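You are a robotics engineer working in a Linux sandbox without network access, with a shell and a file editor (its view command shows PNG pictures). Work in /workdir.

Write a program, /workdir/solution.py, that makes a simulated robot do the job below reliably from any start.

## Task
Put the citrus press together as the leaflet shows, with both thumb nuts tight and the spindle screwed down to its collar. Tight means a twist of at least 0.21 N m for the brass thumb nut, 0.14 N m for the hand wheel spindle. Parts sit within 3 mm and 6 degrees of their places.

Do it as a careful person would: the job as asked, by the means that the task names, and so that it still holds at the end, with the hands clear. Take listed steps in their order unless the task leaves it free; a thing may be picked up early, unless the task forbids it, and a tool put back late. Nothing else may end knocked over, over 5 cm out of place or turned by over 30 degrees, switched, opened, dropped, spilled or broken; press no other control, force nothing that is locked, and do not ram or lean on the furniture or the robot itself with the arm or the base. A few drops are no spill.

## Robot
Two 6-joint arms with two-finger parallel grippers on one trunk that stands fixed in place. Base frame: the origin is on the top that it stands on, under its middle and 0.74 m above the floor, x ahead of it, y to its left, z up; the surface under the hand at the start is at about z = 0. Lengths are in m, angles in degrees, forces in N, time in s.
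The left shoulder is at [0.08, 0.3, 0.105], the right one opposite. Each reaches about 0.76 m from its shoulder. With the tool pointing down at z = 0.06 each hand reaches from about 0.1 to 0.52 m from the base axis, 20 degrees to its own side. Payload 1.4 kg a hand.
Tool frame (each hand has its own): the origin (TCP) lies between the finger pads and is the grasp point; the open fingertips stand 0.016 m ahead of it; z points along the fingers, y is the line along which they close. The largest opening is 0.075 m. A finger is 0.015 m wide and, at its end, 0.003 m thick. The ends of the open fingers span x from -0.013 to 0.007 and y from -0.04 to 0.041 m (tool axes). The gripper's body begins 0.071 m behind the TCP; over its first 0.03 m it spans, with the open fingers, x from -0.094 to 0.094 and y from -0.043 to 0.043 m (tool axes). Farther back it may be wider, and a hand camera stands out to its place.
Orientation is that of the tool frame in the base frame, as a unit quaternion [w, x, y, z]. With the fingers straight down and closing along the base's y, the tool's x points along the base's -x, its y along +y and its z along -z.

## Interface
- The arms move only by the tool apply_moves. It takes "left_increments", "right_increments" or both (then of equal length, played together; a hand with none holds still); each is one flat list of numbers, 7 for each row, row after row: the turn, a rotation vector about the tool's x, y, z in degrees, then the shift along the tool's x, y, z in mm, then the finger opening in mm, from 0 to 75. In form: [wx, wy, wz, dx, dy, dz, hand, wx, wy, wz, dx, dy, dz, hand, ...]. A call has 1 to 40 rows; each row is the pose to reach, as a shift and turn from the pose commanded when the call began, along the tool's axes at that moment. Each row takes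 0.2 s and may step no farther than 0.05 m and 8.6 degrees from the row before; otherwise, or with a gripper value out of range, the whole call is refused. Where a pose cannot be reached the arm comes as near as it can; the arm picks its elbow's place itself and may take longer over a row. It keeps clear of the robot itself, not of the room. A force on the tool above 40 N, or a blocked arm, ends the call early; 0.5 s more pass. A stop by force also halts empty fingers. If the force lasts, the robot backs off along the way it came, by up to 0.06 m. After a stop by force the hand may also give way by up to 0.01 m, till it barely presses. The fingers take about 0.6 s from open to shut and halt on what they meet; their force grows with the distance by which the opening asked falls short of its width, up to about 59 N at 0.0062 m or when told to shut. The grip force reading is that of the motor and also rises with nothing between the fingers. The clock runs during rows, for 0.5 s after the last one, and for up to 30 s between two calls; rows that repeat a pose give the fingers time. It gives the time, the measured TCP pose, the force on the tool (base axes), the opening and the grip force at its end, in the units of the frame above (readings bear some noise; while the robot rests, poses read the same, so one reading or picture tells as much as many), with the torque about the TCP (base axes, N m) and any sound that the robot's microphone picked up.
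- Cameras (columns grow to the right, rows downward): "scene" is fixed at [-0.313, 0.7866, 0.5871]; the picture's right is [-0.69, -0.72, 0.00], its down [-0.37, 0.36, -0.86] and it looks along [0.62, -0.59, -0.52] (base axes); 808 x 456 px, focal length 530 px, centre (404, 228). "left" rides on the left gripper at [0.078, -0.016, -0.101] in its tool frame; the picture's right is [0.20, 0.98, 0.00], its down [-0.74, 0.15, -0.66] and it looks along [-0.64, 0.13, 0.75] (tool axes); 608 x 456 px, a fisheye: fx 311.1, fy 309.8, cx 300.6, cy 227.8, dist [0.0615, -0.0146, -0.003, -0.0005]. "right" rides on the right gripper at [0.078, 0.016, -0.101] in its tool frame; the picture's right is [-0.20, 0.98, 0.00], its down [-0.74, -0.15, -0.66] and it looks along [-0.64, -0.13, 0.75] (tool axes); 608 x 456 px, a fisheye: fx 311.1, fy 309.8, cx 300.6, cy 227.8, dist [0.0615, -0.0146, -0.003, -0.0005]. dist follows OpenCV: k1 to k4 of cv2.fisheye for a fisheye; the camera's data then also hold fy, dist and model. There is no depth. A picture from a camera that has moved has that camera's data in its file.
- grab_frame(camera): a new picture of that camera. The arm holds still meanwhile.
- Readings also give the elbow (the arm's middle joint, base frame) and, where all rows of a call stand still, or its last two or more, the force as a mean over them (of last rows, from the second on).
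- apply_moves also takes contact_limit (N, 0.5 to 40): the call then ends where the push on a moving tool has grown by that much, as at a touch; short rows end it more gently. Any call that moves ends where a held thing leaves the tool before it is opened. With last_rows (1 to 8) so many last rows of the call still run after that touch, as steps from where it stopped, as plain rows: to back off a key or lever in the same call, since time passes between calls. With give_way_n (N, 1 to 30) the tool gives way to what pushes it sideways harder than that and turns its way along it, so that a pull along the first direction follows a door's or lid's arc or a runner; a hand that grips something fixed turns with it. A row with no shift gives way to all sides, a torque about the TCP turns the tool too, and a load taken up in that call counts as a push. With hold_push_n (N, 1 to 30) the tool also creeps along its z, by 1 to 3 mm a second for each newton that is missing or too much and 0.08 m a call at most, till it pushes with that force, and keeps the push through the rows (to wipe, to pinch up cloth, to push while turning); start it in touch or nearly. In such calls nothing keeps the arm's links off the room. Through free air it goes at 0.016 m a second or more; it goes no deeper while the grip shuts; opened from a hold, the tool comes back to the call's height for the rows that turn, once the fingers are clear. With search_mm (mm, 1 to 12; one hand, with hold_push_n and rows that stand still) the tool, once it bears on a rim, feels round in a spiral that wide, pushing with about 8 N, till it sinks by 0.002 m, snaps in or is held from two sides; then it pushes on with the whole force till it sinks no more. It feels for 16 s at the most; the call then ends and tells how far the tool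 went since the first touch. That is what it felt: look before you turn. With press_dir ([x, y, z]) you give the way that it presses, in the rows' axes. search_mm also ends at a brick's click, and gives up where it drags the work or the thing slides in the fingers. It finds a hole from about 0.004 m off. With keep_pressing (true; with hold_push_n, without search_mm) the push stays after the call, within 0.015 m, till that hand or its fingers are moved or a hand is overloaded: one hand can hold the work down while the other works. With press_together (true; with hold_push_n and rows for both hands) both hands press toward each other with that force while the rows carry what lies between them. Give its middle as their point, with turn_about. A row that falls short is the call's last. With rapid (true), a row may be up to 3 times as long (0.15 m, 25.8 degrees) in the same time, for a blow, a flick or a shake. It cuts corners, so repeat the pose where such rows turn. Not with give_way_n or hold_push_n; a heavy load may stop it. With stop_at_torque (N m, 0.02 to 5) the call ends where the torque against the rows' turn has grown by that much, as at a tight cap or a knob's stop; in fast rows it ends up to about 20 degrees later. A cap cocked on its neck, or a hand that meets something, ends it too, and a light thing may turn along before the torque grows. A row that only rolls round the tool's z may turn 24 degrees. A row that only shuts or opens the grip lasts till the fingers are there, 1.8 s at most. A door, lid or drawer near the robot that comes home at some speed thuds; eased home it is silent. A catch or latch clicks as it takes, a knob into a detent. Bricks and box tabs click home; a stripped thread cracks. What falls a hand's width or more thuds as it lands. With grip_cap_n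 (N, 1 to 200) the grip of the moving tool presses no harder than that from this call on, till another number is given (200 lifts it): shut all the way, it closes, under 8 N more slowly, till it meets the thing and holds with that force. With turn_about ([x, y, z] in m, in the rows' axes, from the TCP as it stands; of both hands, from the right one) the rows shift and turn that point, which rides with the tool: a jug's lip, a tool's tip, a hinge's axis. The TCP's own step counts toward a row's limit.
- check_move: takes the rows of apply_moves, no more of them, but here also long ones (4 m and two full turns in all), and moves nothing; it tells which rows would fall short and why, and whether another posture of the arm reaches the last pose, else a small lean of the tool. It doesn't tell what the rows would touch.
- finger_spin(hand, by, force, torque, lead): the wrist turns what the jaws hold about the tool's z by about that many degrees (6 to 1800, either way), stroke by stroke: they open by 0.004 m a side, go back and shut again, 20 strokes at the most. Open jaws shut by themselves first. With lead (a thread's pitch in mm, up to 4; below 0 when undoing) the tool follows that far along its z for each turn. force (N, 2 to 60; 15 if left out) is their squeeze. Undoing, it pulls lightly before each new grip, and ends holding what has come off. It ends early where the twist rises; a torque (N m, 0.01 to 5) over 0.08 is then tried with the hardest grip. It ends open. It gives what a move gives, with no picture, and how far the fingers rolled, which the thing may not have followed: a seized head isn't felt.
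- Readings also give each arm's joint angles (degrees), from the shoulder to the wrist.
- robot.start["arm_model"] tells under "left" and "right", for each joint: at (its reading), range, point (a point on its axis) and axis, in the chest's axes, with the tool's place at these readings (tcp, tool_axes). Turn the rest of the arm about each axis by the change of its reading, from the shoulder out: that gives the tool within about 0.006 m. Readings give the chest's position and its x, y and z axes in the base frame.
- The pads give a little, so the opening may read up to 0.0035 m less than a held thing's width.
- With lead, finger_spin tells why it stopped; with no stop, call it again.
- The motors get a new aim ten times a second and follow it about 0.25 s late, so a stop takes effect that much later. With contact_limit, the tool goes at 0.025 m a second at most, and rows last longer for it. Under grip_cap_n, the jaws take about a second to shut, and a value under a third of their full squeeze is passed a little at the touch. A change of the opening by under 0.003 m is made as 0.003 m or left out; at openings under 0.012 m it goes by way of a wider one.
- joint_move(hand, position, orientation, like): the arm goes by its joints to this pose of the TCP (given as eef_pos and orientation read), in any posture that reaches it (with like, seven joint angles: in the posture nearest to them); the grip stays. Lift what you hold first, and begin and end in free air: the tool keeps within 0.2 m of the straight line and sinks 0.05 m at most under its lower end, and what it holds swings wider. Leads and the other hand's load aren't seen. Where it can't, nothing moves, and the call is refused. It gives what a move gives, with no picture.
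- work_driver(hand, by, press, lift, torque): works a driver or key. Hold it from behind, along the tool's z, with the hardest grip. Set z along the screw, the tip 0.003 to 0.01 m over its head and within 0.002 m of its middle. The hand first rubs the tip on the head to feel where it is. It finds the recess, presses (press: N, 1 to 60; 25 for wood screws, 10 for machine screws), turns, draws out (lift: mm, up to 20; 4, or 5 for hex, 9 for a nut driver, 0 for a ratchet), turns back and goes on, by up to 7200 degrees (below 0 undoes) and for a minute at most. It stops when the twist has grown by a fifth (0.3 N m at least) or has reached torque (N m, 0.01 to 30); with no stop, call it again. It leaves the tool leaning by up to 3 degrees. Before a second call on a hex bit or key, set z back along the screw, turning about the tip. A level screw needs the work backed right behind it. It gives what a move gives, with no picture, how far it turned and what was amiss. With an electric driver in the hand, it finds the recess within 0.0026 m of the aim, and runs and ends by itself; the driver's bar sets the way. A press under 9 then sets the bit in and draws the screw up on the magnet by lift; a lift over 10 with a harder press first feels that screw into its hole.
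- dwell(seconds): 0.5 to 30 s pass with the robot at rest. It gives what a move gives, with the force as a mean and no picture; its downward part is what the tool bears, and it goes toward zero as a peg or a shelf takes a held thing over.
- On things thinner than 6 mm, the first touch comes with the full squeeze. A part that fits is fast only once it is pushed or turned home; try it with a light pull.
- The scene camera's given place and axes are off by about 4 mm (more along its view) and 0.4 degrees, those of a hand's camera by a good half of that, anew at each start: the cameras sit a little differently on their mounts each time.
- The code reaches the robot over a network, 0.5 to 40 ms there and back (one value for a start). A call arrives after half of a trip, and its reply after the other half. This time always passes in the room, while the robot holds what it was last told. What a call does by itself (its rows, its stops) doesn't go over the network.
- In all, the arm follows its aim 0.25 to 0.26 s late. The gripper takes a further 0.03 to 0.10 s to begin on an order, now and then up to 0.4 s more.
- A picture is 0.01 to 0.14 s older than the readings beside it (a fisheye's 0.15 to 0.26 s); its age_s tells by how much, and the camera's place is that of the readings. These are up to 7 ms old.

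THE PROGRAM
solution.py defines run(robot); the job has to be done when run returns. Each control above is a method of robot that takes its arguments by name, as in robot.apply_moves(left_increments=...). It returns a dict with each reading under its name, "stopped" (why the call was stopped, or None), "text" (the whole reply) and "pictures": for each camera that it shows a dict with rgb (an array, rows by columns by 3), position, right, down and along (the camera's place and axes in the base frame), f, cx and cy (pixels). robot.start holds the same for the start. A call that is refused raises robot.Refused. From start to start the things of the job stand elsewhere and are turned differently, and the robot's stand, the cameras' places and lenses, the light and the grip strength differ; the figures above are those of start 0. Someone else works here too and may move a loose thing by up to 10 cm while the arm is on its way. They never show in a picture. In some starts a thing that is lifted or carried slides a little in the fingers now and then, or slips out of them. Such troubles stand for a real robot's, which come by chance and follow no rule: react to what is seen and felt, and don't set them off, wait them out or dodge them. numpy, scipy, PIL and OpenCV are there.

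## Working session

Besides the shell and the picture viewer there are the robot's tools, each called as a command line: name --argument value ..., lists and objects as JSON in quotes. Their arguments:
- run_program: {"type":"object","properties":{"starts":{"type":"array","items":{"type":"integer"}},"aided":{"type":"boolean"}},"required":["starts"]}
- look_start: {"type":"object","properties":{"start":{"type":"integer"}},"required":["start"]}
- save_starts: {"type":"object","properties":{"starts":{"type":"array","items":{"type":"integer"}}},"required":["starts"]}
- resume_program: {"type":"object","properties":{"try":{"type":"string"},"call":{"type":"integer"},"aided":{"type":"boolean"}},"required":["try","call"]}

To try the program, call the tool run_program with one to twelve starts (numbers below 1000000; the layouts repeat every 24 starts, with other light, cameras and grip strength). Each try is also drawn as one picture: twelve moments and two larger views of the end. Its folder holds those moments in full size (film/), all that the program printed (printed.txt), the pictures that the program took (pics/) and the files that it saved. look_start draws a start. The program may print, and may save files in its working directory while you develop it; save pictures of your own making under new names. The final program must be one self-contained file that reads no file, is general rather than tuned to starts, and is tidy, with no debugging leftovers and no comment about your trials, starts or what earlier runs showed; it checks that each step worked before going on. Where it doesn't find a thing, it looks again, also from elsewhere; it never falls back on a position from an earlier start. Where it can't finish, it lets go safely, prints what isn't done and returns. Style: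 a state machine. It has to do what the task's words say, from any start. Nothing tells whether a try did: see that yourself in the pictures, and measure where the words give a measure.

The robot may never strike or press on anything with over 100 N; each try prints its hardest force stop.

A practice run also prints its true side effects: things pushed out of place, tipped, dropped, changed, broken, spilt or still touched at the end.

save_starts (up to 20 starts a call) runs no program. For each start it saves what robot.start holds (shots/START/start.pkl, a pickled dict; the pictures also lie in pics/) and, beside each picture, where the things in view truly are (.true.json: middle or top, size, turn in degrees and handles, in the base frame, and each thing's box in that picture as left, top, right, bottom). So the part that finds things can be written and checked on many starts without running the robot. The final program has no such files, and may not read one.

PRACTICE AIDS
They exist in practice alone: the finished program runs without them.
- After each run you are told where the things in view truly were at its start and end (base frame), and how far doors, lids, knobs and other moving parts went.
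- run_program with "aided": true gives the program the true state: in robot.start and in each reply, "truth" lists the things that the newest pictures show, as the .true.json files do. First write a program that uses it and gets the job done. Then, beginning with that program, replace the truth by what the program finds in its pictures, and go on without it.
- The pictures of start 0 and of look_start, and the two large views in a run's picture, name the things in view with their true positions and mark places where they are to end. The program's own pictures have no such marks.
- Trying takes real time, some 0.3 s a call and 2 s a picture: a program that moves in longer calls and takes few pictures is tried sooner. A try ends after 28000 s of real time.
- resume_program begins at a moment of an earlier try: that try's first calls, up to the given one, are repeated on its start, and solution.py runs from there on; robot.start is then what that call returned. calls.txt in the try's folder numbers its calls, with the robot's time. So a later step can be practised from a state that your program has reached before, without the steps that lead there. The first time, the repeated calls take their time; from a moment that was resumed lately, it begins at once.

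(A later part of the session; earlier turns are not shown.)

```bash
cd /workdir && cat src/20_parts.py src/30_arm.py
```

```text
# ---------------------------------------------------------------------------------------------
# The parts. Each has its origin in the middle of its underside, with z up as it is fitted.
# ---------------------------------------------------------------------------------------------
POST = 72.0  # the posts stand this far to either side of the base's middle
POST_THREAD, POST_TOP = 226.0, 241.0


def pointing(azimuth, tilt):
    """Tool orientation with the fingers tilted from straight down toward an azimuth."""
    return turn(Z, azimuth) @ turn(Y, 180 - np.asarray(tilt, float))


@dataclass(eq=False)
class Hold:
    """A way to hold a part: the tool's pose in the part's axes, and the width between the fingers."""
    tool: np.ndarray
    width: float
    drawback: float


def pinches(width, floors, tilts, places=(shift(),), drawback=0.0):
    """Holds that lean toward the x axis of each place, with the fingertips down to each floor."""
    sines, cosines = np.sin(np.radians(tilts)), np.cos(np.radians(tilts))
    return [Hold(place @ shift(4.5 * sin, 0, floor + 7 * cos + 8 * abs(sin)) @ pointing(0, tilt) @ shift(1, 0, -9),
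                 width, drawback + abs(tilt) / 30)
            for place in places for floor in floors for tilt, sin, cos in zip(tilts, sines, cosines)]


@dataclass(eq=False)
class Kind:
    name: str
    shape: Shape
    period: float = 0  # it looks the same after this turn about z; 0 if it is round
    colour: str = 'steel'
    patch: tuple = (0, 0, 0)  # a point of the part near which that colour shows from above
    holds: list = ()
    rests: list = field(default_factory=lambda: [shift()])  # how it may lie on the table
    agreement: float = 0.3  # at least this share of its outline meets edges in a picture that shows it

    def turns(self):
        """The turns about z that make no difference."""
        return turn(Z, np.arange(0, 360, self.period or 7.5))


def post(x):
    return Lathe([(0, 16), (8.9, 16), (8.9, 112), (4.95, 112), (4.95, POST_THREAD), (3.5, POST_THREAD),
                  (3.5, POST_TOP), (0, POST_TOP)], x)


STEEP, LEANING = range(-20, 41, 10), (0, 10, 20, 26, 32, 38, 44, 52, 60, 68)
BASE = Kind('base', Shape(box((-95, 95), (-60, 60), (0, 16)), tube(32.4, 28.9, 16, 20.4), post(POST), post(-POST)),
            180, 'green', (0, 0, 16))
CUP = Kind('cup', Shape(Lathe([(0, 0), (25.6, 0), (29, 50), (26.8, 50), (23.6, 2), (0, 2)])),
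           holds=pinches(56, [30], STEEP))
SIEVE = Kind('sieve', Shape(Lathe([(0, 0), (18.8, 0), (26.5, 14), (29.5, 14), (29.5, 26), (26.3, 26), (16.4, 2.6),
                                   (0, 2.6)])), 0, 'yellow', (0, 0, 20), pinches(59, [16], STEEP))
CRADLE = Kind('cradle', Shape(tube(39.8, 32, 0, 12), tube(12.7, 5.4, 0, 12, POST), tube(12.7, 5.4, 0, 12, -POST),
                              box((38, 61), (-7.9, 7.9), (1, 11.4)), box((-61, -38), (-7.9, 7.9), (1, 11.4))), 180,
              holds=pinches(8, [2.5], LEANING, [turn(Z, around) @ shift(35.6) @ turn(Z, side)
                                                for around in range(45, 136, 15) for side in (90, -90)]))
FUNNEL = Kind('funnel', Shape(Lathe([(9.8, 0), (13.8, 0), (13.8, 6), (30.5, 22), (30.5, 28), (36, 28), (36, 44),
                                     (33, 44), (33, 31), (27.2, 31), (27.2, 24), (9.8, 7)])),
              holds=pinches(3.5, [33.5], STEEP, shift(y=[34.1, -34.1])))
CONE = Kind('cone', Shape(Lathe([(0, 0), (31.5, 0), (31.5, 2.5), (22.8, 2.5), (22.7, 23.5), (17.4, 33.2), (7.8, 39),
                                 (0, 41)], smooth=(4, 5, 6))), 0, 'orange', (0, 0, 20), pinches(45, [13.5], STEEP))
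DOME = Kind('dome', Shape(Lathe([(0, 0), (30.7, 0), (30.7, 25.3), (27.1, 32.9), (22.4, 39.6), (9.8, 45.5), (9.7, 58),
                                 (0, 58)], smooth=(2, 3, 4))), holds=pinches(19.6, [46], STEEP))
SLEEVE = Kind('sleeve', Shape(tube(9.1, 5.2, 0, 90)), 0, 'black', (0, 0, 50), pinches(18.2, [36, 58], range(30, 66, 5)))
YOKE = Kind('yoke', Shape(tube(17, 5.9, 0, 14), tube(12.6, 5.3, 0, 14, POST), tube(12.6, 5.3, 0, 14, -POST),
                          box((14, 62), (-8, 8), (1, 13.5)), box((-62, -14), (-8, 8), (1, 13.5))),
            180, 'green', (0, 0, 12),
            pinches(34, [2.5], LEANING, turn(Z, [-29, -15, 0, 15, 29]), 1)
            + pinches(16, [2.5], LEANING, shift([-36, 36]), 1.5)
            + pinches(25, [2.5], LEANING, [shift(x) @ turn(Z, skew) for x in (-POST, POST) for skew in (-20, 0, 20)], 9))
NUT = Kind('nut', Shape(Lathe([(3.9, 0), (8.5, 0), (8.5, 5.2), (13.9, 5.2), (13.9, 15.6), (3.9, 15.6)])),
           0, 'brass', (0, 0, 12), pinches(28, [4.5], LEANING))
SPINDLE = Kind('spindle', Shape(Lathe([(0, 0), (4.1, 0), (5.3, 6), (5.3, 38), (11, 38), (11, 43), (5.9, 43), (5.9, 62.8),
                                       (24, 62.8), (24, 77.4), (0, 77.4)], smooth=(2, 8, 9))),
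               0, 'black', (0, 0, 69),
               pinches(48, [58], range(36, 101, 8))
               + [Hold(shift(23, 0, 70) @ turn(Y, -90) @ turn(Z, roll), 15.5, 0) for roll in (90, -90)],
               [shift(z=3.9) @ turn(Y, 72)], 0.27)
BOARD = Kind('peg board', Shape(box((-85, 85), (-28, 28), (0, 9.6)), box((35, 75), (-20, 20), (9.6, 50))),
             360, 'beech', (55, 0, 48))
PEGS = shift([-62, -10], 0, 9.6)  # where the sleeves stand on the board
PERCHES = {YOKE: shift(55, 0, 50), NUT: shift(64, 9, 50)}  # where these can rest on the board's block
LEAFLET = Kind('leaflet', Shape(  # a wedge, with the green plan that is printed on its front
    Block([(x, y, z) for x in (-210, 210) for y, z in ((-96, 0), (40, 265), (96, 0))]),
    Block([(x, y + depth, z) for x in (66, 176) for y, z in ((-91.4, 9), (-60.1, 70)) for depth in (-0.5, 4)])),
    360, 'green', (84, -85, 22))


@dataclass
class Thread:
    pitch: float
    twist: float  # N m that make it tight
    grip: float  # N with which the pads slip at about twice that twist


@dataclass(eq=False)
class Step:
    """A step of the leaflet: a part and its seat, in the base's axes."""
    kind: Kind
    seat: np.ndarray
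    narrows: tuple  # the heights at which it has to find its way in, from the top down
    play: float  # how far to the side it may be there
    thread: Thread = None


STEPS = [Step(CUP, shift(z=18), (20.4,), 3),
         Step(SIEVE, shift(z=54), (68,), 4),
         Step(CRADLE, shift(z=112), (POST_TOP, POST_THREAD), 1.8),
         Step(FUNNEL, shift(z=96), (124,), 4),
         Step(CONE, shift(z=127), (140,), 1.5),
         Step(DOME, shift(z=130), (168,), 4),
         *(Step(SLEEVE, shift(x, 0, 124), (POST_TOP, POST_THREAD), 1.6) for x in (POST, -POST)),
         Step(YOKE, shift(z=214), (POST_TOP, POST_THREAD), 1.7),
         *(Step(NUT, shift(x, 0, 228), (POST_TOP,), 1, Thread(1.25, 0.21, 200)) for x in (POST, -POST)),
         Step(SPINDLE, shift(z=190), (228,), 2, Thread(3, 0.14, 22))]


# ---------------------------------------------------------------------------------------------
# The arms: kinematics, calibration and bulk
# ---------------------------------------------------------------------------------------------
UPPER_ARM, FOREARM, FOREARM_RISE, WRIST_LINK = 264.0, 245.0, 60.0, 74.0
WRIST_TO_TOOL = turn(Y, 90) @ shift(44, 0, 166.3)
JOINT_AXES = (Z, Y, Y, Y, Z, X)
STIFFNESS = np.radians([80, 80, 80, 10, 10, 10])  # N m per degree
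FRICTION = np.array([0.3, 0.6, 0.45, 0.65, 0.45, 0.35])  # degrees by which a moving joint trails
LINK_MASSES = ((1, 1.4, (0, 0, 132)), (2, 0.9, (147, 0, 91)), (3, 0.45, (74, 0, 50)), (4, 0.4, (0, 0, 0)),
               (5, 0.55, (70, 0, -8)))  # link, kg, centre

# What is calibrated for each arm, with its expected value and spread: each joint's zero, its sag
# per N m, its backlash, its passing error, and the twists of the arm's foot and of the camera.
ZERO, SAG, BACKLASH, PASSING, FOOT, MOUNT = (slice(i, i + 6) for i in range(0, 36, 6))
CALIBRATION, CALIBRATION_SPREAD = np.array([
    [(0, 0, 0, 0, 0, 0), (0.6, 0.7, 0.7, 2.8, 2.3, 2.8)],
    [(0.08, 0.05, 0.03, 0.24, 0.10, 0.03), (0.04, 0.02, 0.02, 0.08, 0.05, 0.03)],
    [(0.09, 0.06, 0, 0.05, 0.17, 0.07), (0.04, 0.04, 0.01, 0.08, 0.04, 0.04)],
    [(0, 0, 0, 0, 0, 0), (0.08, 0.06, 0.06, 0.12, 0.12, 0.12)],
    [(0, -1, 0, 0, 0, -1.5), (0.3, 0.45, 0.2, 10, 5, 2.5)],
    [(0, 0, 0, 0, 0, 0), (0.25, 0.25, 0.25, 2, 2, 2)]]).transpose(1, 0, 2).reshape(2, -1)

OPEN = 75.0
FINGER_BALLS = np.array([(4.5, 1, 13.5, 2.5), (-5.5, 1, 13.5, 2.5), (1, 1, 4, 5), (-8, 1, 4, 5), (0, 4, -10, 7),
                         (-12, 4, -10, 7), (-23, 4, -12, 6), (-2, 9, -28, 10), (-20, 9, -28, 10), (-37, 8, -30, 9),
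                         (-5, 12, -48, 13), (-28, 12, -48, 13), (-52, 12, -50, 13), (-76, 12, -58, 13),
                         (-5, 12, -66, 13)], float)
FINGER_SHAPE = Shape(
    Block([(x, y, 17) for x in (8.5, -9) for y in (-1, 4.5)] + [(x, y, -15) for x in (8.5, -40) for y in (-1, 8.5)]),
    Block([(x, y, -15) for x in (8.5, -40) for y in (-1, 8.5)]
          + [(x, y, z) for x in (8.5, -80) for y in (-1, 25.5) for z in (-55, -74)]))
PALM_SHAPE = Shape(box((-94, 9), (-48, 48), (-100, -63)))
LINK_BALLS = {3: [(74, 0, 65, 37), (39, 0, 45, 30), (0, 0, 0, 40)],
              2: [(x, 0, 60, 38) for x in (200, 160, 120, 80)] + [(30, 0, 40, 55), (0, 0, 0, 55)],
              1: [(0, 0, z, 42) for z in (200, 150, 100, 50)]}


def link_poses(root, q):
    """Poses of the six links and of the tool, for joint angles q (... x 6)."""
    offsets = (shift(), shift(20), shift(z=UPPER_ARM) @ turn(Y, -90), shift(FOREARM, 0, FOREARM_RISE),
               shift(WRIST_LINK), shift())
    poses = [root]
    for joint, (offset, axis) in enumerate(zip(offsets, JOINT_AXES)):
        poses.append(poses[-1] @ offset @ turn(axis, q[..., joint]))
    return poses[1:] + [poses[-1] @ WRIST_TO_TOOL]


def joint_angles(root, tool):
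    """The joint angles that give a tool pose (or each of an array); NaN where out of reach."""
    wrist = inverse(root) @ tool @ inverse(WRIST_TO_TOOL)
    swing = heading(wrist[..., :3, 3])
    wrist = turn(Z, -swing) @ wrist
    pitch = np.arctan2(-wrist[..., 2, 0], wrist[..., 0, 0])
    out = wrist[..., 0, 3] - 20 - WRIST_LINK * np.cos(pitch)
    up = wrist[..., 2, 3] + WRIST_LINK * np.sin(pitch)
    forearm = np.hypot(FOREARM, FOREARM_RISE)
    bend = (out ** 2 + up ** 2 - UPPER_ARM ** 2 - forearm ** 2) / (2 * UPPER_ARM * forearm)
    bend = np.arccos(np.where(np.abs(bend) <= 1, bend, np.nan))
    shoulder = np.arctan2(out, up) - np.arctan2(forearm * np.sin(bend), UPPER_ARM + forearm * np.cos(bend))
    elbow = bend + np.arctan2(FOREARM_RISE, FOREARM)
    return np.degrees(np.stack([np.radians(swing), shoulder, elbow, pitch - shoulder - elbow + np.pi / 2,
                                np.arcsin(np.clip(wrist[..., 1, 0], -1, 1)),
                                np.arctan2(-wrist[..., 1, 2], wrist[..., 1, 1])], -1))


def joint_twists(links):
    """The twist in the base frame (6 x 6) that one degree of each joint gives."""
    return np.array([adjoint(link)[:, axis] for link, axis in zip(links, JOINT_AXES)]).T


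def weight_torques(links):
    """The torque (N m) with which the arm's own weight loads each joint."""
    torques = np.zeros(links[0].shape[:-2] + (6,))
    for link, mass, centre in LINK_MASSES:
        centre = carry(links[link], [centre])[..., 0, :]
        for joint in range(1, link + 1):
            moment = np.cross(centre - links[joint][..., :3, 3], [0, 0, -0.00981 * mass])
            torques[..., joint] += (moment * links[joint][..., :3, JOINT_AXES[joint]]).sum(-1)
    return torques


def camera_pose(picture):
    axes = np.array([picture['right'], picture['down'], picture['along']]).T
    return pose_of(Rotation.from_matrix(axes).as_matrix(), 1000 * np.asarray(picture['position']))


class Lens:
    """A hand camera's fisheye."""

    def __init__(self, picture):
        self.focal = np.array([picture['f'], picture['fy']])
        self.centre = np.array([picture['cx'], picture['cy']])
        self.distortion = np.r_[picture['dist'][::-1], 1]
        self.size = np.array(picture['rgb'].shape[1::-1])

    def pixels(self, points):
        """Where points, given in the camera's axes, show in the picture."""
        across = np.hypot(points[..., 0], points[..., 1]) + 1e-9
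        angle = np.arctan2(across, points[..., 2])
        radius = angle * np.polyval(self.distortion, np.minimum(angle ** 2, 1.8))
        return points[..., :2] * (radius / across)[..., None] * self.focal + self.centre

    def covers(self, pixels):
        return ((pixels > 4) & (pixels < self.size - 5)).all(-1) & (length(pixels - self.centre) < 0.57 * self.size[0])


class Arm:
    """One arm: its readings, what it was told, and its true pose by the calibration so far.

    Joint angles named q are true ones; `read` and `aim` are as the robot reckons them.
    """

    def __init__(self, name, start, slot):
        self.name, self.side = name, 1 if name == 'left' else -1
        self.slot = slice(slot, slot + len(CALIBRATION))
        self.calibration = CALIBRATION.copy()
        chest = pose_of(np.array(start['chest axes']).T, 1000 * np.array(start['chest position']))
        self.foot = chest @ shift(60, 300 * self.side, -105)
        self.drawn_root = self.foot @ shift(z=105)
        self.limits = np.array([(-135, 135), (-80, 110), (20, 172), (-88, 88), (-84, 84), (-118, 118)], float)
        self.take(start)
        self.aim, self.grip, self.load = self.read.copy(), OPEN, None
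        self.ahead = []  # postures that it is about to take
        self.leads = np.array([-FRICTION, FRICTION])  # how far ahead to aim a joint that goes down, or up
        self.lens = Lens(start['pictures'][name])
        self.drawn_mount = inverse(self.drawn_tool(self.read)) @ camera_pose(start['pictures'][name])
        camera = self.drawn_mount[:3, 3]
        self.hand_balls = np.array([(x, y, -82, 23) for x in (-14, -44, -74) for y in (-24, 24)]
                                   + [(-44, 0, z, 33) for z in (-115, -145, -175)]
                                   + [(x, camera[1] * x / 78, -120 + x / 7, 13) for x in (0, 25, 50)]
                                   + [(*(camera + [6, 0, -7]), 21)])

    def take(self, reply):
        """Take over the readings; the joint angles are refined by the finer reading of the TCP."""
        angles = reply[self.name + '_joint angles']
        read = np.array([-self.side * angles[0], angles[1], angles[3], angles[4], self.side * (angles[5] - 90),
                         -self.side * angles[6]])
        links = link_poses(self.drawn_root, read)
        slopes = (adjoint(shift(*-links[-1][:3, 3])) @ joint_twists(links))[3:]
        missing = 1000 * np.array(reply[self.name + '_eef_pos']) - links[-1][:3, 3]
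        self.read = read + slopes.T @ np.linalg.solve(slopes @ slopes.T + np.eye(3), missing)
        self.opening = 1000 * reply[self.name + '_opening']
        self.force, self.torque = np.array(reply[self.name + '_force']), np.array(reply[self.name + '_ft_torque'])

    def drawn_tool(self, read):
        return link_poses(self.drawn_root, read)[-1]

    def error_terms(self, read, lag):
        """What each joint's zero, sag, backlash and passing error add to its reading."""
        torque = weight_torques(link_poses(self.drawn_root, read)) - STIFFNESS * lag
        return np.stack([np.ones_like(torque), torque, np.tanh(torque / 0.1), np.ones_like(torque)], -2)

    def joint_error(self, read, lag=0.0):
        return (self.error_terms(read, lag) * self.calibration[:FOOT.start].reshape(4, 6)).sum(-2)

    def reading_for(self, q):
        return q - self.joint_error(q - self.calibration[ZERO])

    @property
    def q(self):
        return self.read + self.joint_error(self.read, self.aim - self.read)

    @property
    def root(self):
        return self.foot @ twisted(self.calibration[FOOT]) @ shift(z=105)

    @property
    def mount(self):
        return self.drawn_mount @ twisted(self.calibration[MOUNT])

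    def tool(self, q=None):
        return link_poses(self.root, self.q if q is None else q)[-1]

    def solve(self, tool):
        return joint_angles(self.root, tool)

    def yielding(self, q):
        """By how many degrees the joints must be aimed ahead for the tool to push down with 1 N."""
        links = link_poses(self.root, q)
        return -np.degrees((adjoint(shift(*-links[-1][:3, 3])) @ joint_twists(links))[3 + Z]) / 1000 / STIFFNESS

    def leeway(self, q):
        """How many degrees the nearest joint is from its limit."""
        read = q - self.calibration[ZERO]
        room = np.minimum(np.minimum(read, q + 2) - self.limits[:, 0], self.limits[:, 1] - np.maximum(read, q - 2))
        out = 20 + UPPER_ARM * np.sin(np.radians(q[..., 1])) + FOREARM * np.sin(np.radians(q[..., 1] + q[..., 2]))
        out += WRIST_LINK * np.sin(np.radians(q[..., 1:4].sum(-1))) - FOREARM_RISE * np.cos(np.radians(q[..., 1] + q[..., 2]))
        return np.nan_to_num(np.minimum(room.min(-1), (out - 50) / 4), nan=-90)

    def hand(self, opening):
        """Balls (centre in the tool's axes, and radius) that fill the fingers and the rest of the hand."""
        finger = FINGER_BALLS + [0, opening / 2, 0, 0]
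        return np.vstack([finger, finger * [1, -1, 1, 1], self.hand_balls])

    def balls(self, q, opening, load=()):
        """Centres (n x k x 3) and radii of balls that fill a load, the hand and the arm, in this order."""
        links = link_poses(self.root, np.atleast_2d(q))
        sets = [(links[-1], np.vstack([np.reshape(load, (-1, 4)), self.hand(opening)]))]
        sets += [(links[link], np.array(balls, float)) for link, balls in LINK_BALLS.items()]
        return (np.concatenate([carry(pose, balls[:, :3]) for pose, balls in sets], 1),
                np.concatenate([balls[:, 3] for _, balls in sets]))

    def body_gap(self, q):
        """The gap between the hand and the robot's body as the robot guards it: by its readings, with open fingers."""
        links, hand = link_poses(shift(z=105), np.atleast_2d(q) - self.calibration[ZERO]), self.hand(OPEN)
        x, y, z = np.moveaxis(carry(links[-1], hand[:, :3]), -1, 0)
        across, sideways, up = np.moveaxis(carry(inverse(links[1]) @ links[-1], hand[:, :3]), -1, 0)
        from_middle = np.abs(y + 300 * self.side)
        capsules = ((across, sideways, up, 43), (across, sideways, up - np.clip(up, 0, UPPER_ARM), 35),
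                    (x + 60, from_middle, np.maximum(z - 200, 0), 34),
                    (*np.maximum([np.abs(x) - 19, np.abs(from_middle - 300) - 96, z - 51], 0), 12))
        return (np.min([np.sqrt(a * a + b * b + c * c) - radius for a, b, c, radius in capsules], 0) - hand[:, 3]).min(1)


def hand_shapes(tool, opening):
    """The palm and the fingers as (shape, pose) pairs."""
    return [(PALM_SHAPE, tool), (FINGER_SHAPE, tool @ shift(y=opening / 2)),
            (FINGER_SHAPE, tool @ shift(y=-opening / 2) @ np.diag([1.0, -1, 1, 1]))]
```

```bash
cd /workdir && cat src/40_vision.py src/50_scene.py
```

```text
# ---------------------------------------------------------------------------------------------
# Pictures
# ---------------------------------------------------------------------------------------------
# Each colour as a range of brightness, redness and blueness (logarithms, against the table's).
COLOURS = {
    'green': ((-1.4, 0.3), (-1.2, -0.13), (-0.32, 0.08)),
    'yellow': ((-0.5, 0.9), (0.06, 0.32), (-4, -0.55)),
    'brass': ((-1.0, 0.9), (0.1, 0.38), (-4, -0.4)),
    'orange': ((-1.0, 0.9), (0.36, 1.5), (-4, -0.18)),
    'beech': ((-0.6, 1.0), (0.1, 0.34), (-0.45, -0.09)),
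    'black': ((-4, -0.33), (-0.1, 0.22), (-0.22, 0.15)),
    'steel': ((-1.2, 1.5), (-0.1, 0.14), (-0.14, 0.2)),
}


def sample(image, pixels):
    pixels = pixels.astype(np.float32)
    return cv2.remap(image, pixels[..., 0], pixels[..., 1], cv2.INTER_LINEAR)


class View:
    """A hand camera's picture, with the state of both arms; or, without one, a view that is being planned."""

    def __init__(self, arm, other, rgb=None, q=None):
        self.arm, self.lens, self.opening, self.rgb = arm, arm.lens, arm.opening, rgb
        self.read, self.lag = (arm.read, arm.aim - arm.read) if q is None else (arm.reading_for(q), 0.0)
        self.other_hand = hand_shapes(other.tool(), other.opening)
        centres, radii = other.balls(other.q, other.opening)
        own_centres, _ = arm.balls(arm.q if q is None else q, arm.opening)
        bulk, links = slice(2 * len(FINGER_BALLS), None), slice(-sum(map(len, LINK_BALLS.values())), None)
        self.arm_balls = np.vstack([centres[0, bulk], own_centres[0, links]]), np.r_[radii[bulk], radii[links]]

    def camera(self):
        return self.arm.tool(self.read + self.arm.joint_error(self.read, self.lag)) @ self.arm.mount

    def screened(self, points):
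        """Whether the robot itself is in the way of points given in the base frame."""
        camera = self.camera()
        eye, hidden = camera[:3, 3], behind_balls(camera[:3, 3], points, *self.arm_balls)
        for shape, pose in hand_shapes(camera @ inverse(self.arm.mount), self.opening) + self.other_hand:
            hidden |= shape.hides(carry(inverse(pose), [eye])[0], carry(inverse(pose), points))
        return hidden

    @lru_cache(5)
    def slopes(self):
        """The colour gradients along the columns and the rows, and the square of their noise."""
        image = cv2.GaussianBlur(np.sqrt(self.rgb.astype(np.float32) * 255), (0, 0), 0.8)
        across, down = cv2.Sobel(image, -1, 1, 0) / 8, cv2.Sobel(image, -1, 0, 1) / 8
        return across, down, 3 * np.median((across[::4, ::4] ** 2 + down[::4, ::4] ** 2).sum(-1)) + 2

    @lru_cache(12)
    def grain(self, blur):
        """For each pixel the cosine and sine of twice the edge normal's angle, scaled by its clarity."""
        if blur:
            return cv2.GaussianBlur(self.grain(0), (0, 0), blur)
        across, down, noise = self.slopes()
        uu, vv, uv = (np.einsum('ijk,ijk->ij', a, b) for a, b in ((across, across), (down, down), (across, down)))
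        return np.dstack([uu - vv, 2 * uv]) / (uu + vv + 3 * np.float32(noise))[..., None]

    def colours(self, table):
        """For each pixel a bit for each of the COLOURS that it has, given some pixels of the table."""
        red, green, blue = cv2.split(np.log(cv2.GaussianBlur(self.rgb.astype(np.float32), (0, 0), 1) + 4))
        tones = np.dstack([green, red - green, blue - green])
        tones -= np.median(tones[table[:, 1].astype(int), table[:, 0].astype(int)], 0)
        return sum(cv2.inRange(tones, *np.array(ranges).T) & 1 << bit for bit, ranges in enumerate(COLOURS.values()))


def behind_balls(eye, points, centres, radii):
    ray, centres = points - eye, centres - eye
    nearest = np.clip(unit(ray) @ centres.T, 0, length(ray)[:, None])
    return (length(centres) ** 2 - 2 * nearest * (unit(ray) @ centres.T) + nearest ** 2 < radii ** 2).any(1)


def sight_worth(lens, camera, points):
    """How much a camera, or each of an array, can tell of points on the table: the nearer and steeper the more."""
    ray = camera[..., None, :3, 3] - points
    steepness = unit(ray)[..., Z]
    shown = lens.covers(lens.pixels(carry(inverse(camera), points))) & (steepness > 0.55)
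    return shown * (steepness * 300 / np.maximum(length(ray), 300)) ** 2


class Outline:
    """Edge points of a thing in a picture, and how they move with a twist of the thing."""

    def __init__(self, view, relative, points, directions):
        self.view = view
        self.pixels = view.lens.pixels(carry(relative, points))
        moves = np.stack([view.lens.pixels(carry(relative, points + 0.01 * axis)) - self.pixels for axis in np.eye(3)], -1) * 100
        self.slopes = np.concatenate([np.radians(np.cross(points[:, None], moves)), moves], -1)
        tangents = unit(np.einsum('nij,nj->ni', moves, directions))
        self.normals = np.c_[-tangents[:, 1], tangents[:, 0]]
        self.normal_slopes = np.einsum('ni,nij->nj', self.normals, self.slopes)

    def doubt(self, covariance):
        """By how many pixels the points may be off, given the covariance of the twist."""
        return np.sqrt(np.einsum('nij,jk,nik->n', self.slopes, covariance, self.slopes).mean())

    def search(self, covariance):
        """The likely twist that best lays the outline on the picture's edges, by an annealed random search."""
        some = RANDOM.permutation(len(self.pixels))[:150]
        root = np.linalg.cholesky(covariance + 1e-9 * np.eye(6))
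        moves, (nx, ny) = self.slopes[some] @ root, self.normals[some].T
        doubled = np.c_[nx * nx - ny * ny, 2 * nx * ny]
        doubt, scale, best = self.doubt(covariance), 1.3, np.zeros((1, 6))
        count = int(np.clip(100 * doubt, 300, 2000))
        while doubt * scale > 0.7:
            trials = np.vstack([best, best[RANDOM.integers(len(best), size=count)] + scale * RANDOM.normal(size=(count, 6))])
            blur = 3 if doubt * scale > 8 else 1.5 if doubt * scale > 3 else 0.5
            grain = sample(self.view.grain(blur), self.pixels[some] + np.moveaxis(moves @ trials.T, 2, 0))
            score = (grain * doubled).sum(2).mean(1) - 0.002 * (trials ** 2).sum(1)
            best = trials[np.argsort(-score)[:count // 40]]
            scale *= 0.55
        return root @ best[0]

    def find_edges(self, reach):
        """Look along each normal for edges that run the right way: their offsets and their clarity."""
        across, down, noise = self.view.slopes()
        offsets = np.arange(-reach, reach + 0.1, 0.5)
        pixels = self.pixels[:, None] + offsets[:, None] * self.normals[:, None]
        across, down = sample(across, pixels), sample(down, pixels)
        nx, ny = self.normals.T[:, :, None, None]
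        normal, askew = length(across * nx + down * ny), length(down * nx - across * ny)[:, 1:-1]
        before, here, after = normal[:, :-2], normal[:, 1:-1], normal[:, 2:]
        peak = (here > before) & (here >= after)
        self.offsets = offsets[1:-1] + peak * 0.25 * (before - after) / np.minimum(before - 2 * here + after, -1e-6)
        self.clarity = peak * here ** 2 / (here ** 2 + 3 * askew ** 2 + 2 * noise)

    def match(self, twist, spread):
        """Match the points softly to the edges near them: the information on the twist and its pull."""
        likelihood = self.clarity * np.exp(-0.5 * ((self.offsets - (self.normal_slopes @ twist)[:, None]) / spread) ** 2)
        total = likelihood.sum(1)
        weight = total / (total + 0.15) * np.minimum(self.clarity.max(1) + 0.1, 1) / max(spread, 0.7) ** 2
        offset = (likelihood * self.offsets).sum(1) / (total + 1e-12)
        self.agreement = likelihood.max(1)
        return self.normal_slopes.T * weight @ self.normal_slopes, self.normal_slopes.T @ (weight * offset)


class Overhead:
    """The evidence of several views, laid on a grid over the table at a number of heights."""

    CELL, COARSE, LEVEL, LEVELS = 3.0, 4, 6.0, 11

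    def __init__(self, scene, views, low=(-220, -760), high=(900, 780)):
        self.low = np.array(low, float)
        columns, rows = np.ceil((np.array(high) - low) / self.CELL / self.COARSE).astype(int)
        self.size = (columns * self.COARSE, rows * self.COARSE)
        xy = np.stack(np.meshgrid(np.arange(columns), np.arange(rows)), -1)
        xy = self.low + self.CELL * (xy * self.COARSE + (self.COARSE - 1) / 2)
        self.views, self.layers = [], []
        self.grain = np.zeros((self.LEVELS, *self.size[::-1]), np.complex64)
        self.weight = np.full(self.size[::-1], 1e-3, np.float32)
        for view in views:
            camera = view.camera()
            points = np.stack([np.dstack([xy, np.full((rows, columns), z * self.LEVEL)]) for z in range(self.LEVELS)])
            pixels = view.lens.pixels(carry(inverse(camera), points)).astype(np.float32)
            worth = sight_worth(view.lens, camera, points[2])
            shown = view.lens.covers(pixels[0]) & view.lens.covers(pixels[-1]) & (worth > 0)
            shown[shown] = ~scene.hidden(view, points[2][shown], scene.tall_things()) & ~view.screened(points[-2][shown])
            if not shown.any():
                continue
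            weight = self.fine(shown * worth)
            place = pixels[2, ..., 0] + 1j * pixels[2, ..., 1]
            spin = np.exp(2j * np.angle(np.gradient(place, axis=1) + 1j * np.gradient(place, axis=0)))
            spin = weight * (self.fine(spin.real) + 1j * self.fine(spin.imag))
            for level in range(self.LEVELS):
                self.grain[level] += spin * sample(view.grain(1.5), self.fine(pixels[level])).view(np.complex64)[..., 0].conj()
            self.weight += weight
            self.views.append(view)
            self.layers.append((view.colours(pixels[0][shown]), pixels, weight.astype(np.float16)))
        self.grain /= self.weight + 0.05

    def fine(self, coarse):
        return cv2.resize(coarse.astype(np.float32), self.size)

    def colour(self, name, height):
        level = int(np.clip(round(height / self.LEVEL), 0, self.LEVELS - 1))
        bit = list(COLOURS).index(name)
        share = sum(weight * sample(np.float32(colours >> bit & 1), self.fine(pixels[level]))
                    for colours, pixels, weight in self.layers)
        return share / (self.weight + 0.05)

    def straightest(self, frame):
        """Turn a frame by up to 16 degrees, so that its x axis runs along the long edges before and behind it."""
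        rows, columns = np.nonzero(np.abs(self.grain[0]) > 0.05)
        xy, grain = self.low + self.CELL * np.c_[columns, rows] - frame[:2, 3], self.grain[0, rows, columns]
        frames, scores = frame @ turn(Z, np.arange(-16, 16.1, 0.5)), []
        for trial in frames:
            along_it = -(grain * np.exp(-2j * np.radians(heading(trial[:3, X])))).real
            lines, edges = np.histogram(xy @ trial[:2, Y], np.arange(-900, 300, 4), weights=along_it)
            lines = np.convolve(lines, [1, 2, 1], 'same')
            scores.append(lines[edges[1:] < -300].max() + lines[edges[1:] > 100].max())
        return frames[np.argmax(scores)]

    def candidates(self, kind, rest, free, count=4):
        """Poses at which the kind may lie in that way, with their scores, the best first."""
        patch = carry(rest, [kind.patch])[0]
        rest = shift(-patch[0], -patch[1]) @ rest
        points, directions = kind.shape.outline(carry(inverse(rest), [(0, 0, 1000)])[0], max(3, kind.shape.size / 12))
        points, directions = carry(rest, points), directions @ rest[:3, :3].T
        keep = np.flatnonzero((points[:, 2] < self.LEVELS * self.LEVEL - 3) & (np.abs(directions[:, 2]) < 0.9))
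        keep = RANDOM.permutation(keep)[:140]
        levels = np.round(points[keep, 2] / self.LEVEL).astype(int).clip(0)
        places, normals = points[keep, :2] @ [1, 1j], -np.exp(-2j * np.radians(heading(directions[keep])))
        share = cv2.blur(self.colour(kind.colour, patch[2]), (7, 7))
        if kind.colour == 'steel':  # the table is as grey as steel, but has no edges
            share = (cv2.blur(share, (13, 13)) - 0.35) * (cv2.blur(np.abs(self.grain[3]), (25, 25)) > 0.025)
        rows, columns = np.nonzero(share > 0.2)
        xy = self.low + self.CELL * np.c_[columns, rows]
        keep = free(xy)
        rows, columns, xy = rows[keep], columns[keep], xy[keep]
        period = kind.period if rest[2, 2] ** 2 > 0.99 else 360
        yaws = np.arange(0, max(period, 1), np.clip(350 / kind.shape.size, 2, 8))
        scores = np.zeros((len(yaws), len(xy)), np.float32)
        margin = int(np.abs(places).max() / self.CELL) + 2
        grain = np.pad(self.grain, ((0, 0), (margin, margin), (margin, margin)))
        cells = (rows + margin) * grain.shape[2] + columns + margin
        for score, spin in zip(scores, np.exp(1j * np.radians(yaws))):
            moved = np.round(places * spin / self.CELL)
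            for offset, normal in zip((levels * grain.shape[1] + moved.imag) * grain.shape[2] + moved.real, normals / spin ** 2):
                score += (grain.take(cells + int(offset)) * np.complex64(normal)).real
        best = scores.max(0) / len(places) * np.minimum(share[rows, columns] / 0.5, 1)
        found = []
        while len(found) < count and len(xy) and best.max() > 0.05:
            cell = best.argmax()
            found.append((best[cell], shift(*xy[cell]) @ turn(Z, yaws[scores[:, cell].argmax()]) @ rest))
            best[length(xy - xy[cell]) < max(15, kind.shape.size / 4)] = 0
        return found


# ---------------------------------------------------------------------------------------------
# The scene: where everything is, and how well that is known
# ---------------------------------------------------------------------------------------------
@dataclass(eq=False)
class Thing:
    """A part. Its pose is relative to its holder: the table (None), an arm's tool or another thing."""
    kind: Kind
    slot: slice
    pose: np.ndarray = None
    holder: object = None
    fitted: bool = False  # it has its place in the press
    dropped: bool = False  # it may lie any way up
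    agreement: float = 0.0  # how well its outline met the picture when it was last found

    @property
    def name(self):
        return self.kind.name

    def world(self):
        if self.holder is None:
            return self.pose
        return (self.holder.tool() if isinstance(self.holder, Arm) else self.holder.world()) @ self.pose


@dataclass
class Sighting:
    """What one picture says on the twist of a thing against the camera."""
    twist: np.ndarray
    information: np.ndarray
    pull: np.ndarray
    agreement: float
    count: int


FEW_POINTS = 14
SILL = 90.0  # a sill or the like may stand out of the wall by nearly this much


class Scene:
    def __init__(self, start):
        size = len(CALIBRATION)
        self.arms = [Arm('left', start, 0), Arm('right', start, size)]
        kinds = (BASE, LEAFLET, BOARD, YOKE, SIEVE, CONE, NUT, NUT, SLEEVE, SLEEVE, SPINDLE, CRADLE, FUNNEL, CUP, DOME)
< truncated lines 273-281 >
...     self.fixtures = [(foot, arm.foot) for arm in self.arms] + [(mast, shift(*chest[:2]))]
        # Until the wall is found, it may stand anywhere beyond the room that the arms take up at the start.
        normals = turn(Z, np.arange(0, 360, 15))[:, :3, X]
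        taken = [(normals @ centres[0].T + radii).max(1) for centres, radii in (arm.balls(arm.q, OPEN) for arm in self.arms)]
        taken += [normals @ arm.foot[:3, 3] + 255 for arm in self.arms]
        self.walls, self.wall_found = np.c_[normals, np.max(taken, 0) + SILL], False

    def other(self, arm):
        return self.arms[arm is self.arms[0]]

    def all(self, kind):
        return [thing for thing in self.things if thing.kind is kind]

    def known(self):
        return [thing for thing in self.things if thing.pose is not None]

    def tall_things(self):
        return [thing for thing in self.known() if thing.kind is LEAFLET]

    # --- the filter ---

    def arm_slopes(self, arm, read, lag, camera=False):
        """How the tool or the camera moves (as a twist in the base frame) with the filter's state."""
        links = link_poses(arm.root, read + arm.joint_error(read, lag))
        slopes = np.zeros((6, len(self.covariance)))
        slopes[:, arm.slot] = np.hstack([joint_twists(links) * term for term in arm.error_terms(read, lag)]
                                        + [adjoint(arm.root @ shift(z=-105)), adjoint(links[-1] @ arm.mount) * camera])
        return slopes

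    def slopes(self, thing):
        """The same for a thing, or for whatever may hold one."""
        if thing is None:
            return np.zeros((6, len(self.covariance)))
        if isinstance(thing, Arm):
            return self.arm_slopes(thing, thing.read, thing.aim - thing.read)
        slopes = self.slopes(thing.holder)
        slopes[:, thing.slot] = adjoint(thing.world())
        return slopes

    def moved(self, arm, read):
        """The passing errors of an arm's joints are forgotten as the joints move."""
        change = np.abs(read - self.last_read[arm])
        self.last_read[arm] = read
        kept = np.exp(-change / 12 - 0.15 * np.tanh(change / 0.3))
        cells = np.arange(arm.slot.start, arm.slot.stop)[PASSING]
        arm.calibration[PASSING] *= kept
        self.covariance[cells] *= kept[:, None]
        self.covariance[:, cells] *= kept
        self.covariance[cells, cells] += (1 - kept ** 2) * CALIBRATION_SPREAD[PASSING] ** 2

    def put(self, thing, world, holder, spread, frame=None):
        """Take a thing to be at a pose from now on, forgetting what was known before."""
        thing.holder, thing.pose = holder, shift()
        thing.pose = inverse(thing.world()) @ world
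        self.covariance[thing.slot] = self.covariance[:, thing.slot] = 0
        self.loosen(thing, spread, frame)

    def loosen(self, thing, spread, frame=None):
        """Allow for a twist of that spread, in the given frame or else upright at the thing's middle."""
        world = thing.world()
        if frame is None:
            frame = shift(*carry(world, [thing.kind.shape.middle * [1, 1, 0.3]])[0])
        root = adjoint(inverse(world) @ frame) * spread
        self.covariance[thing.slot, thing.slot] += root @ root.T

    def doubt(self, thing, point, against):
        """Covariance (3 x 3, base frame) of a point of a thing against another thing or a tool."""
        lever = adjoint(shift(*-carry(thing.world(), [point])[0]))[3:]
        slopes = lever @ (self.slopes(thing) - self.slopes(against))
        return slopes @ self.covariance @ slopes.T

    def relative_slopes(self, view, thing):
        return adjoint(inverse(thing.world())) @ (self.slopes(thing) - self.arm_slopes(view.arm, view.read, view.lag, True))

    def absorb(self, slopes, information, pull):
        """The Kalman update for a measurement in information form."""
        shared = self.covariance @ slopes.T
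        gain = shared @ np.linalg.inv(np.eye(len(pull)) + information @ slopes @ shared)
        change = gain @ pull
        self.covariance -= gain @ information @ shared.T
        self.covariance = (self.covariance + self.covariance.T) / 2
        for arm in self.arms:
            arm.calibration += change[arm.slot]
        for thing in self.known():
            thing.pose = thing.pose @ twisted(change[thing.slot])

    # --- fitting outlines ---

    def hidden(self, view, points, things):
        eye, hidden = view.camera()[:3, 3], view.screened(points)
        for shape, pose in self.fixtures + [(thing.kind.shape, thing.world()) for thing in things]:
            hidden |= shape.hides(carry(inverse(pose), [eye])[0], carry(inverse(pose), points))
        return hidden

    def visible_edges(self, view, thing, world):
        """The edge points (in its own axes) that a thing at that pose would show in the view."""
        shape, relative = thing.kind.shape, inverse(view.camera()) @ world
        middle = carry(relative, [shape.middle])[0]
        if angle_between(middle, np.eye(3)[Z]) > 60 + np.degrees(shape.size / length(middle)) or length(middle) > 800:
            return np.zeros((2, 0, 3))
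        eye = inverse(relative)[:3, 3]
        points, directions = shape.edges(eye, np.clip(length(middle) / 75, max(1.5, shape.size / 45), 12))
        shown = view.lens.covers(view.lens.pixels(carry(relative, points))) & (length(np.cross(unit(points - eye), directions)) > 0.25)
        shown[shown] = ~shape.hides(eye, points[shown])
        others = [other for other in self.known() if other is not thing]
        shown[shown] = ~self.hidden(view, carry(world, points[shown]), others)
        return points[shown], directions[shown]

    def sight(self, view, thing):
        """Fit a thing's outline to a picture, within what is known of its pose. None if too little shows."""
        world = thing.world()
        relative = inverse(view.camera()) @ world
        points, directions = self.visible_edges(view, thing, world)
        if len(points) < FEW_POINTS:
            return None
        slopes = self.relative_slopes(view, thing)
        prior = slopes @ self.covariance @ slopes.T + 1e-6 * np.eye(6)
        outline, twist = Outline(view, relative, points, directions), np.zeros(6)
        doubt = outline.doubt(prior)
        if doubt > 1.5:
            twist = outline.search(prior)
        for spreads in ((2.5, 2, 1.5), (1.5, 1.2, 1), (1, 0.8, 0.7, 0.7))[0 if doubt > 8 else 1 if doubt > 1.5 else 2:]:
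            if twist.any():
                points, directions = self.visible_edges(view, thing, world @ twisted(twist))
                if len(points) < FEW_POINTS:
                    return None
                outline = Outline(view, relative @ twisted(twist), points, directions)
            outline.find_edges(round(2 * spreads[0]) + 2)
            start = twist
            for spread in spreads:
                information, pull = outline.match(twist - start, spread)
                pull = pull + information @ start
                twist = np.linalg.solve(information + np.linalg.inv(prior), pull)
        # The edges of one picture err together: by a shift, by their scale and by a slight turn.
        eye, middle = inverse(relative)[:3, 3], points.mean(0)
        pixel = length(middle - eye) / view.lens.focal[0]
        share = pixel / np.sqrt((length(points - middle) ** 2).mean())
        facing = Rotation.align_vectors([middle - eye], [[0, 0, 1]])[0].as_matrix()
        common = adjoint(pose_of(facing, middle)) * [15 * share, 15 * share, 6 * share, 0.15 * pixel, 0.15 * pixel,
                                                     0.25 * share * length(middle - eye)]
        weaken = np.linalg.inv(np.eye(6) + information @ common @ common.T)
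        return Sighting(twist, weaken @ information, weaken @ pull, outline.agreement.mean(), len(points))

    def measure(self, view, things=None):
        """Update the scene from a picture. Returns the sighting of each thing that should show in it."""
        self.moved(view.arm, view.read)
        sightings = {}
        for thing in self.known() if things is None else things:
            sighting = self.sight(view, thing)
            if sighting:
                sightings[thing] = sighting
                if sighting.agreement > thing.kind.agreement and thing.kind is not LEAFLET:
                    self.absorb(self.relative_slopes(view, thing), sighting.information, sighting.pull)
        self.moved(view.arm, view.arm.read)
        return sightings

    def refit(self, view, thing, spread, frame=None):
        """Measure a thing that may have shifted by a little, or else by up to about that spread.

        Returns whether it was found, or None if too little of it shows.
        """
        before, fits = self.state(), []
        for share in (0.1, 0.4, 1):
            self.loosen(thing, share * np.asarray(spread), frame)
            sighting = self.measure(view, [thing]).get(thing)
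            if sighting:
                fits.append((sighting.agreement - 0.06 * share, self.state()))
            self.restore(before)
            if not sighting or sighting.agreement > max(0.45, thing.agreement - 0.05):
                break
        if not fits:
            return None
        agreement, state = max(fits, key=lambda fit: fit[0])
        if agreement < thing.kind.agreement:
            return False
        self.restore(state)
        thing.agreement = agreement
        return True

    # --- finding things ---

    def state(self):
        return (self.covariance.copy(), dict(self.last_read), [arm.calibration.copy() for arm in self.arms],
                [(thing.pose, thing.holder) for thing in self.things])

    def restore(self, state):
        covariance, last_read, calibrations, poses = state
        self.covariance, self.last_read = covariance.copy(), dict(last_read)
        for arm, calibration in zip(self.arms, calibrations):
            arm.calibration = calibration.copy()
        for thing, (pose, holder) in zip(self.things, poses):
            thing.pose, thing.holder = pose, holder

    def best_views(self, views, thing, count):
        """The views that show the most of a thing from the nearest."""
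        world, worth = thing.world(), []
        for view in views:
            points, _ = self.visible_edges(view, thing, world)
            worth.append(len(points) / length(view.camera()[:3, 3] - world[:3, 3]) * (len(points) >= FEW_POINTS))
        return [views[i] for i in np.argsort(worth)[::-1][:count] if worth[i]]

    def try_out(self, thing, guesses, views, holder=None):
        """Fit a thing to several views from each guess (merit, pose, spread). Keep the best, if it is good."""
        before, best, best_score = self.state(), None, thing.kind.agreement
        for merit, pose, spread in guesses:
            self.put(thing, pose, holder, spread)
            chosen = self.best_views(views, thing, 4)
            for view in chosen[:2]:
                self.measure(view, [thing])
            scores = [sighting.agreement for view in chosen[::-1] for sighting in self.measure(view, [thing]).values()]
            score = np.sum(scores) / (len(scores) + 0.3) + 0.5 * (merit - 0.2)
            if score > best_score:
                best, best_score = self.state(), score
            self.restore(before)
        if best:
            self.restore(best)
            thing.agreement = best_score
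        return best is not None

    def free(self, xy):
        """Whether the middle of a further thing could be at these places on the table."""
        points = np.c_[xy, np.full(len(xy), 10)]
        taken = (points @ self.walls[:, :3].T > self.walls[:, 3] - 25).any(1) & self.wall_found
        taken |= np.min([length(points - arm.foot[:3, 3]) for arm in self.arms], 0) > 800
        for shape, pose in self.fixtures + [(thing.kind.shape, thing.world()) for thing in self.known()]:
            inside = carry(inverse(pose), points)
            taken |= ((inside > shape.low - [10, 10, 0]) & (inside < shape.high + 10)).all(1) & (shape.gap(inside) < 35)
        return ~taken

    def detect(self, thing, overhead):
        """Look for a thing on the table where nothing else is. Returns whether it was found."""
        thing.pose, thing.holder, guesses = None, None, []
        for rest in thing.kind.rests[:None if thing.dropped else 1]:
            spread = [0.02, 0.02, 3 if thing.kind.period else 0.02, 3, 3, 0.1] if rest[Z, Z] > 0.99 else [0.7, 0.7, 4, 3, 3, 0.4]
            guesses += [(merit, pose, spread) for merit, pose in overhead.candidates(thing.kind, rest, self.free)]
        guesses.sort(key=lambda guess: -guess[0])
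        guesses = [guess for guess in guesses[:4] if guess[0] > 0.6 * guesses[0][0]]
        return self.try_out(thing, guesses, overhead.views)

    def detect_base(self, views):
        """Find the base in a single picture, as the arms' pictures do not agree before it has calibrated them."""
        guesses = [(*guess, view) for view in views
                   for guess in Overhead(self, [view]).candidates(BASE, shift(), self.free, 1)]
        before = self.state()
        for _, pose, view in sorted(guesses, key=lambda guess: -guess[0])[:3]:
            self.put(self.base, pose, None, [0.02, 0.02, 20, 100, 100, 0.1])
            ray = unit(carry(inverse(pose), [view.camera()[:3, 3]])[0])
            information = np.diag([0, 0, 1, 1, 1, 1]) / 25 - np.outer(np.r_[0, 0, 0, ray], np.r_[0, 0, 0, ray]) / 25
            self.absorb(self.relative_slopes(view, self.base), information, np.zeros(6))
            sighting = self.measure(view).get(self.base)
            if sighting and sighting.agreement > BASE.agreement + 0.1:
                self.calibrate([other for other in views if other is not view])
                return True
            self.restore(before)
        return False

    def detect_wall(self, overhead):
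        """The wall stands behind the leaflet, and along the table's edges."""
        leaflet, = self.all(LEAFLET)
        if not self.detect(leaflet, overhead):
            return False
        wall = overhead.straightest(leaflet.pose) @ shift(y=LEAFLET.shape.high[Y] + 10)
        self.walls, self.wall_found = np.array([[*wall[:3, Y], wall[:3, Y] @ wall[:3, 3]]]), True
        return True

    def calibrate(self, views):
        """Measure the base in the views, in each turn taking the one that leaves the least room for a mistake."""
        edges = {view: self.visible_edges(view, self.base, self.base.world()) for view in views}
        views = [view for view in views if len(edges[view][0]) > 5 * FEW_POINTS]

        def risk(view):
            slopes = self.relative_slopes(view, self.base)
            outline = Outline(view, inverse(view.camera()) @ self.base.world(), *edges[view])
            return (outline.doubt(slopes @ self.covariance @ slopes.T) + 2) / len(outline.pixels)

        while views:
            view = min(views, key=risk)
            views.remove(view)
            self.measure(view, [self.base])
```

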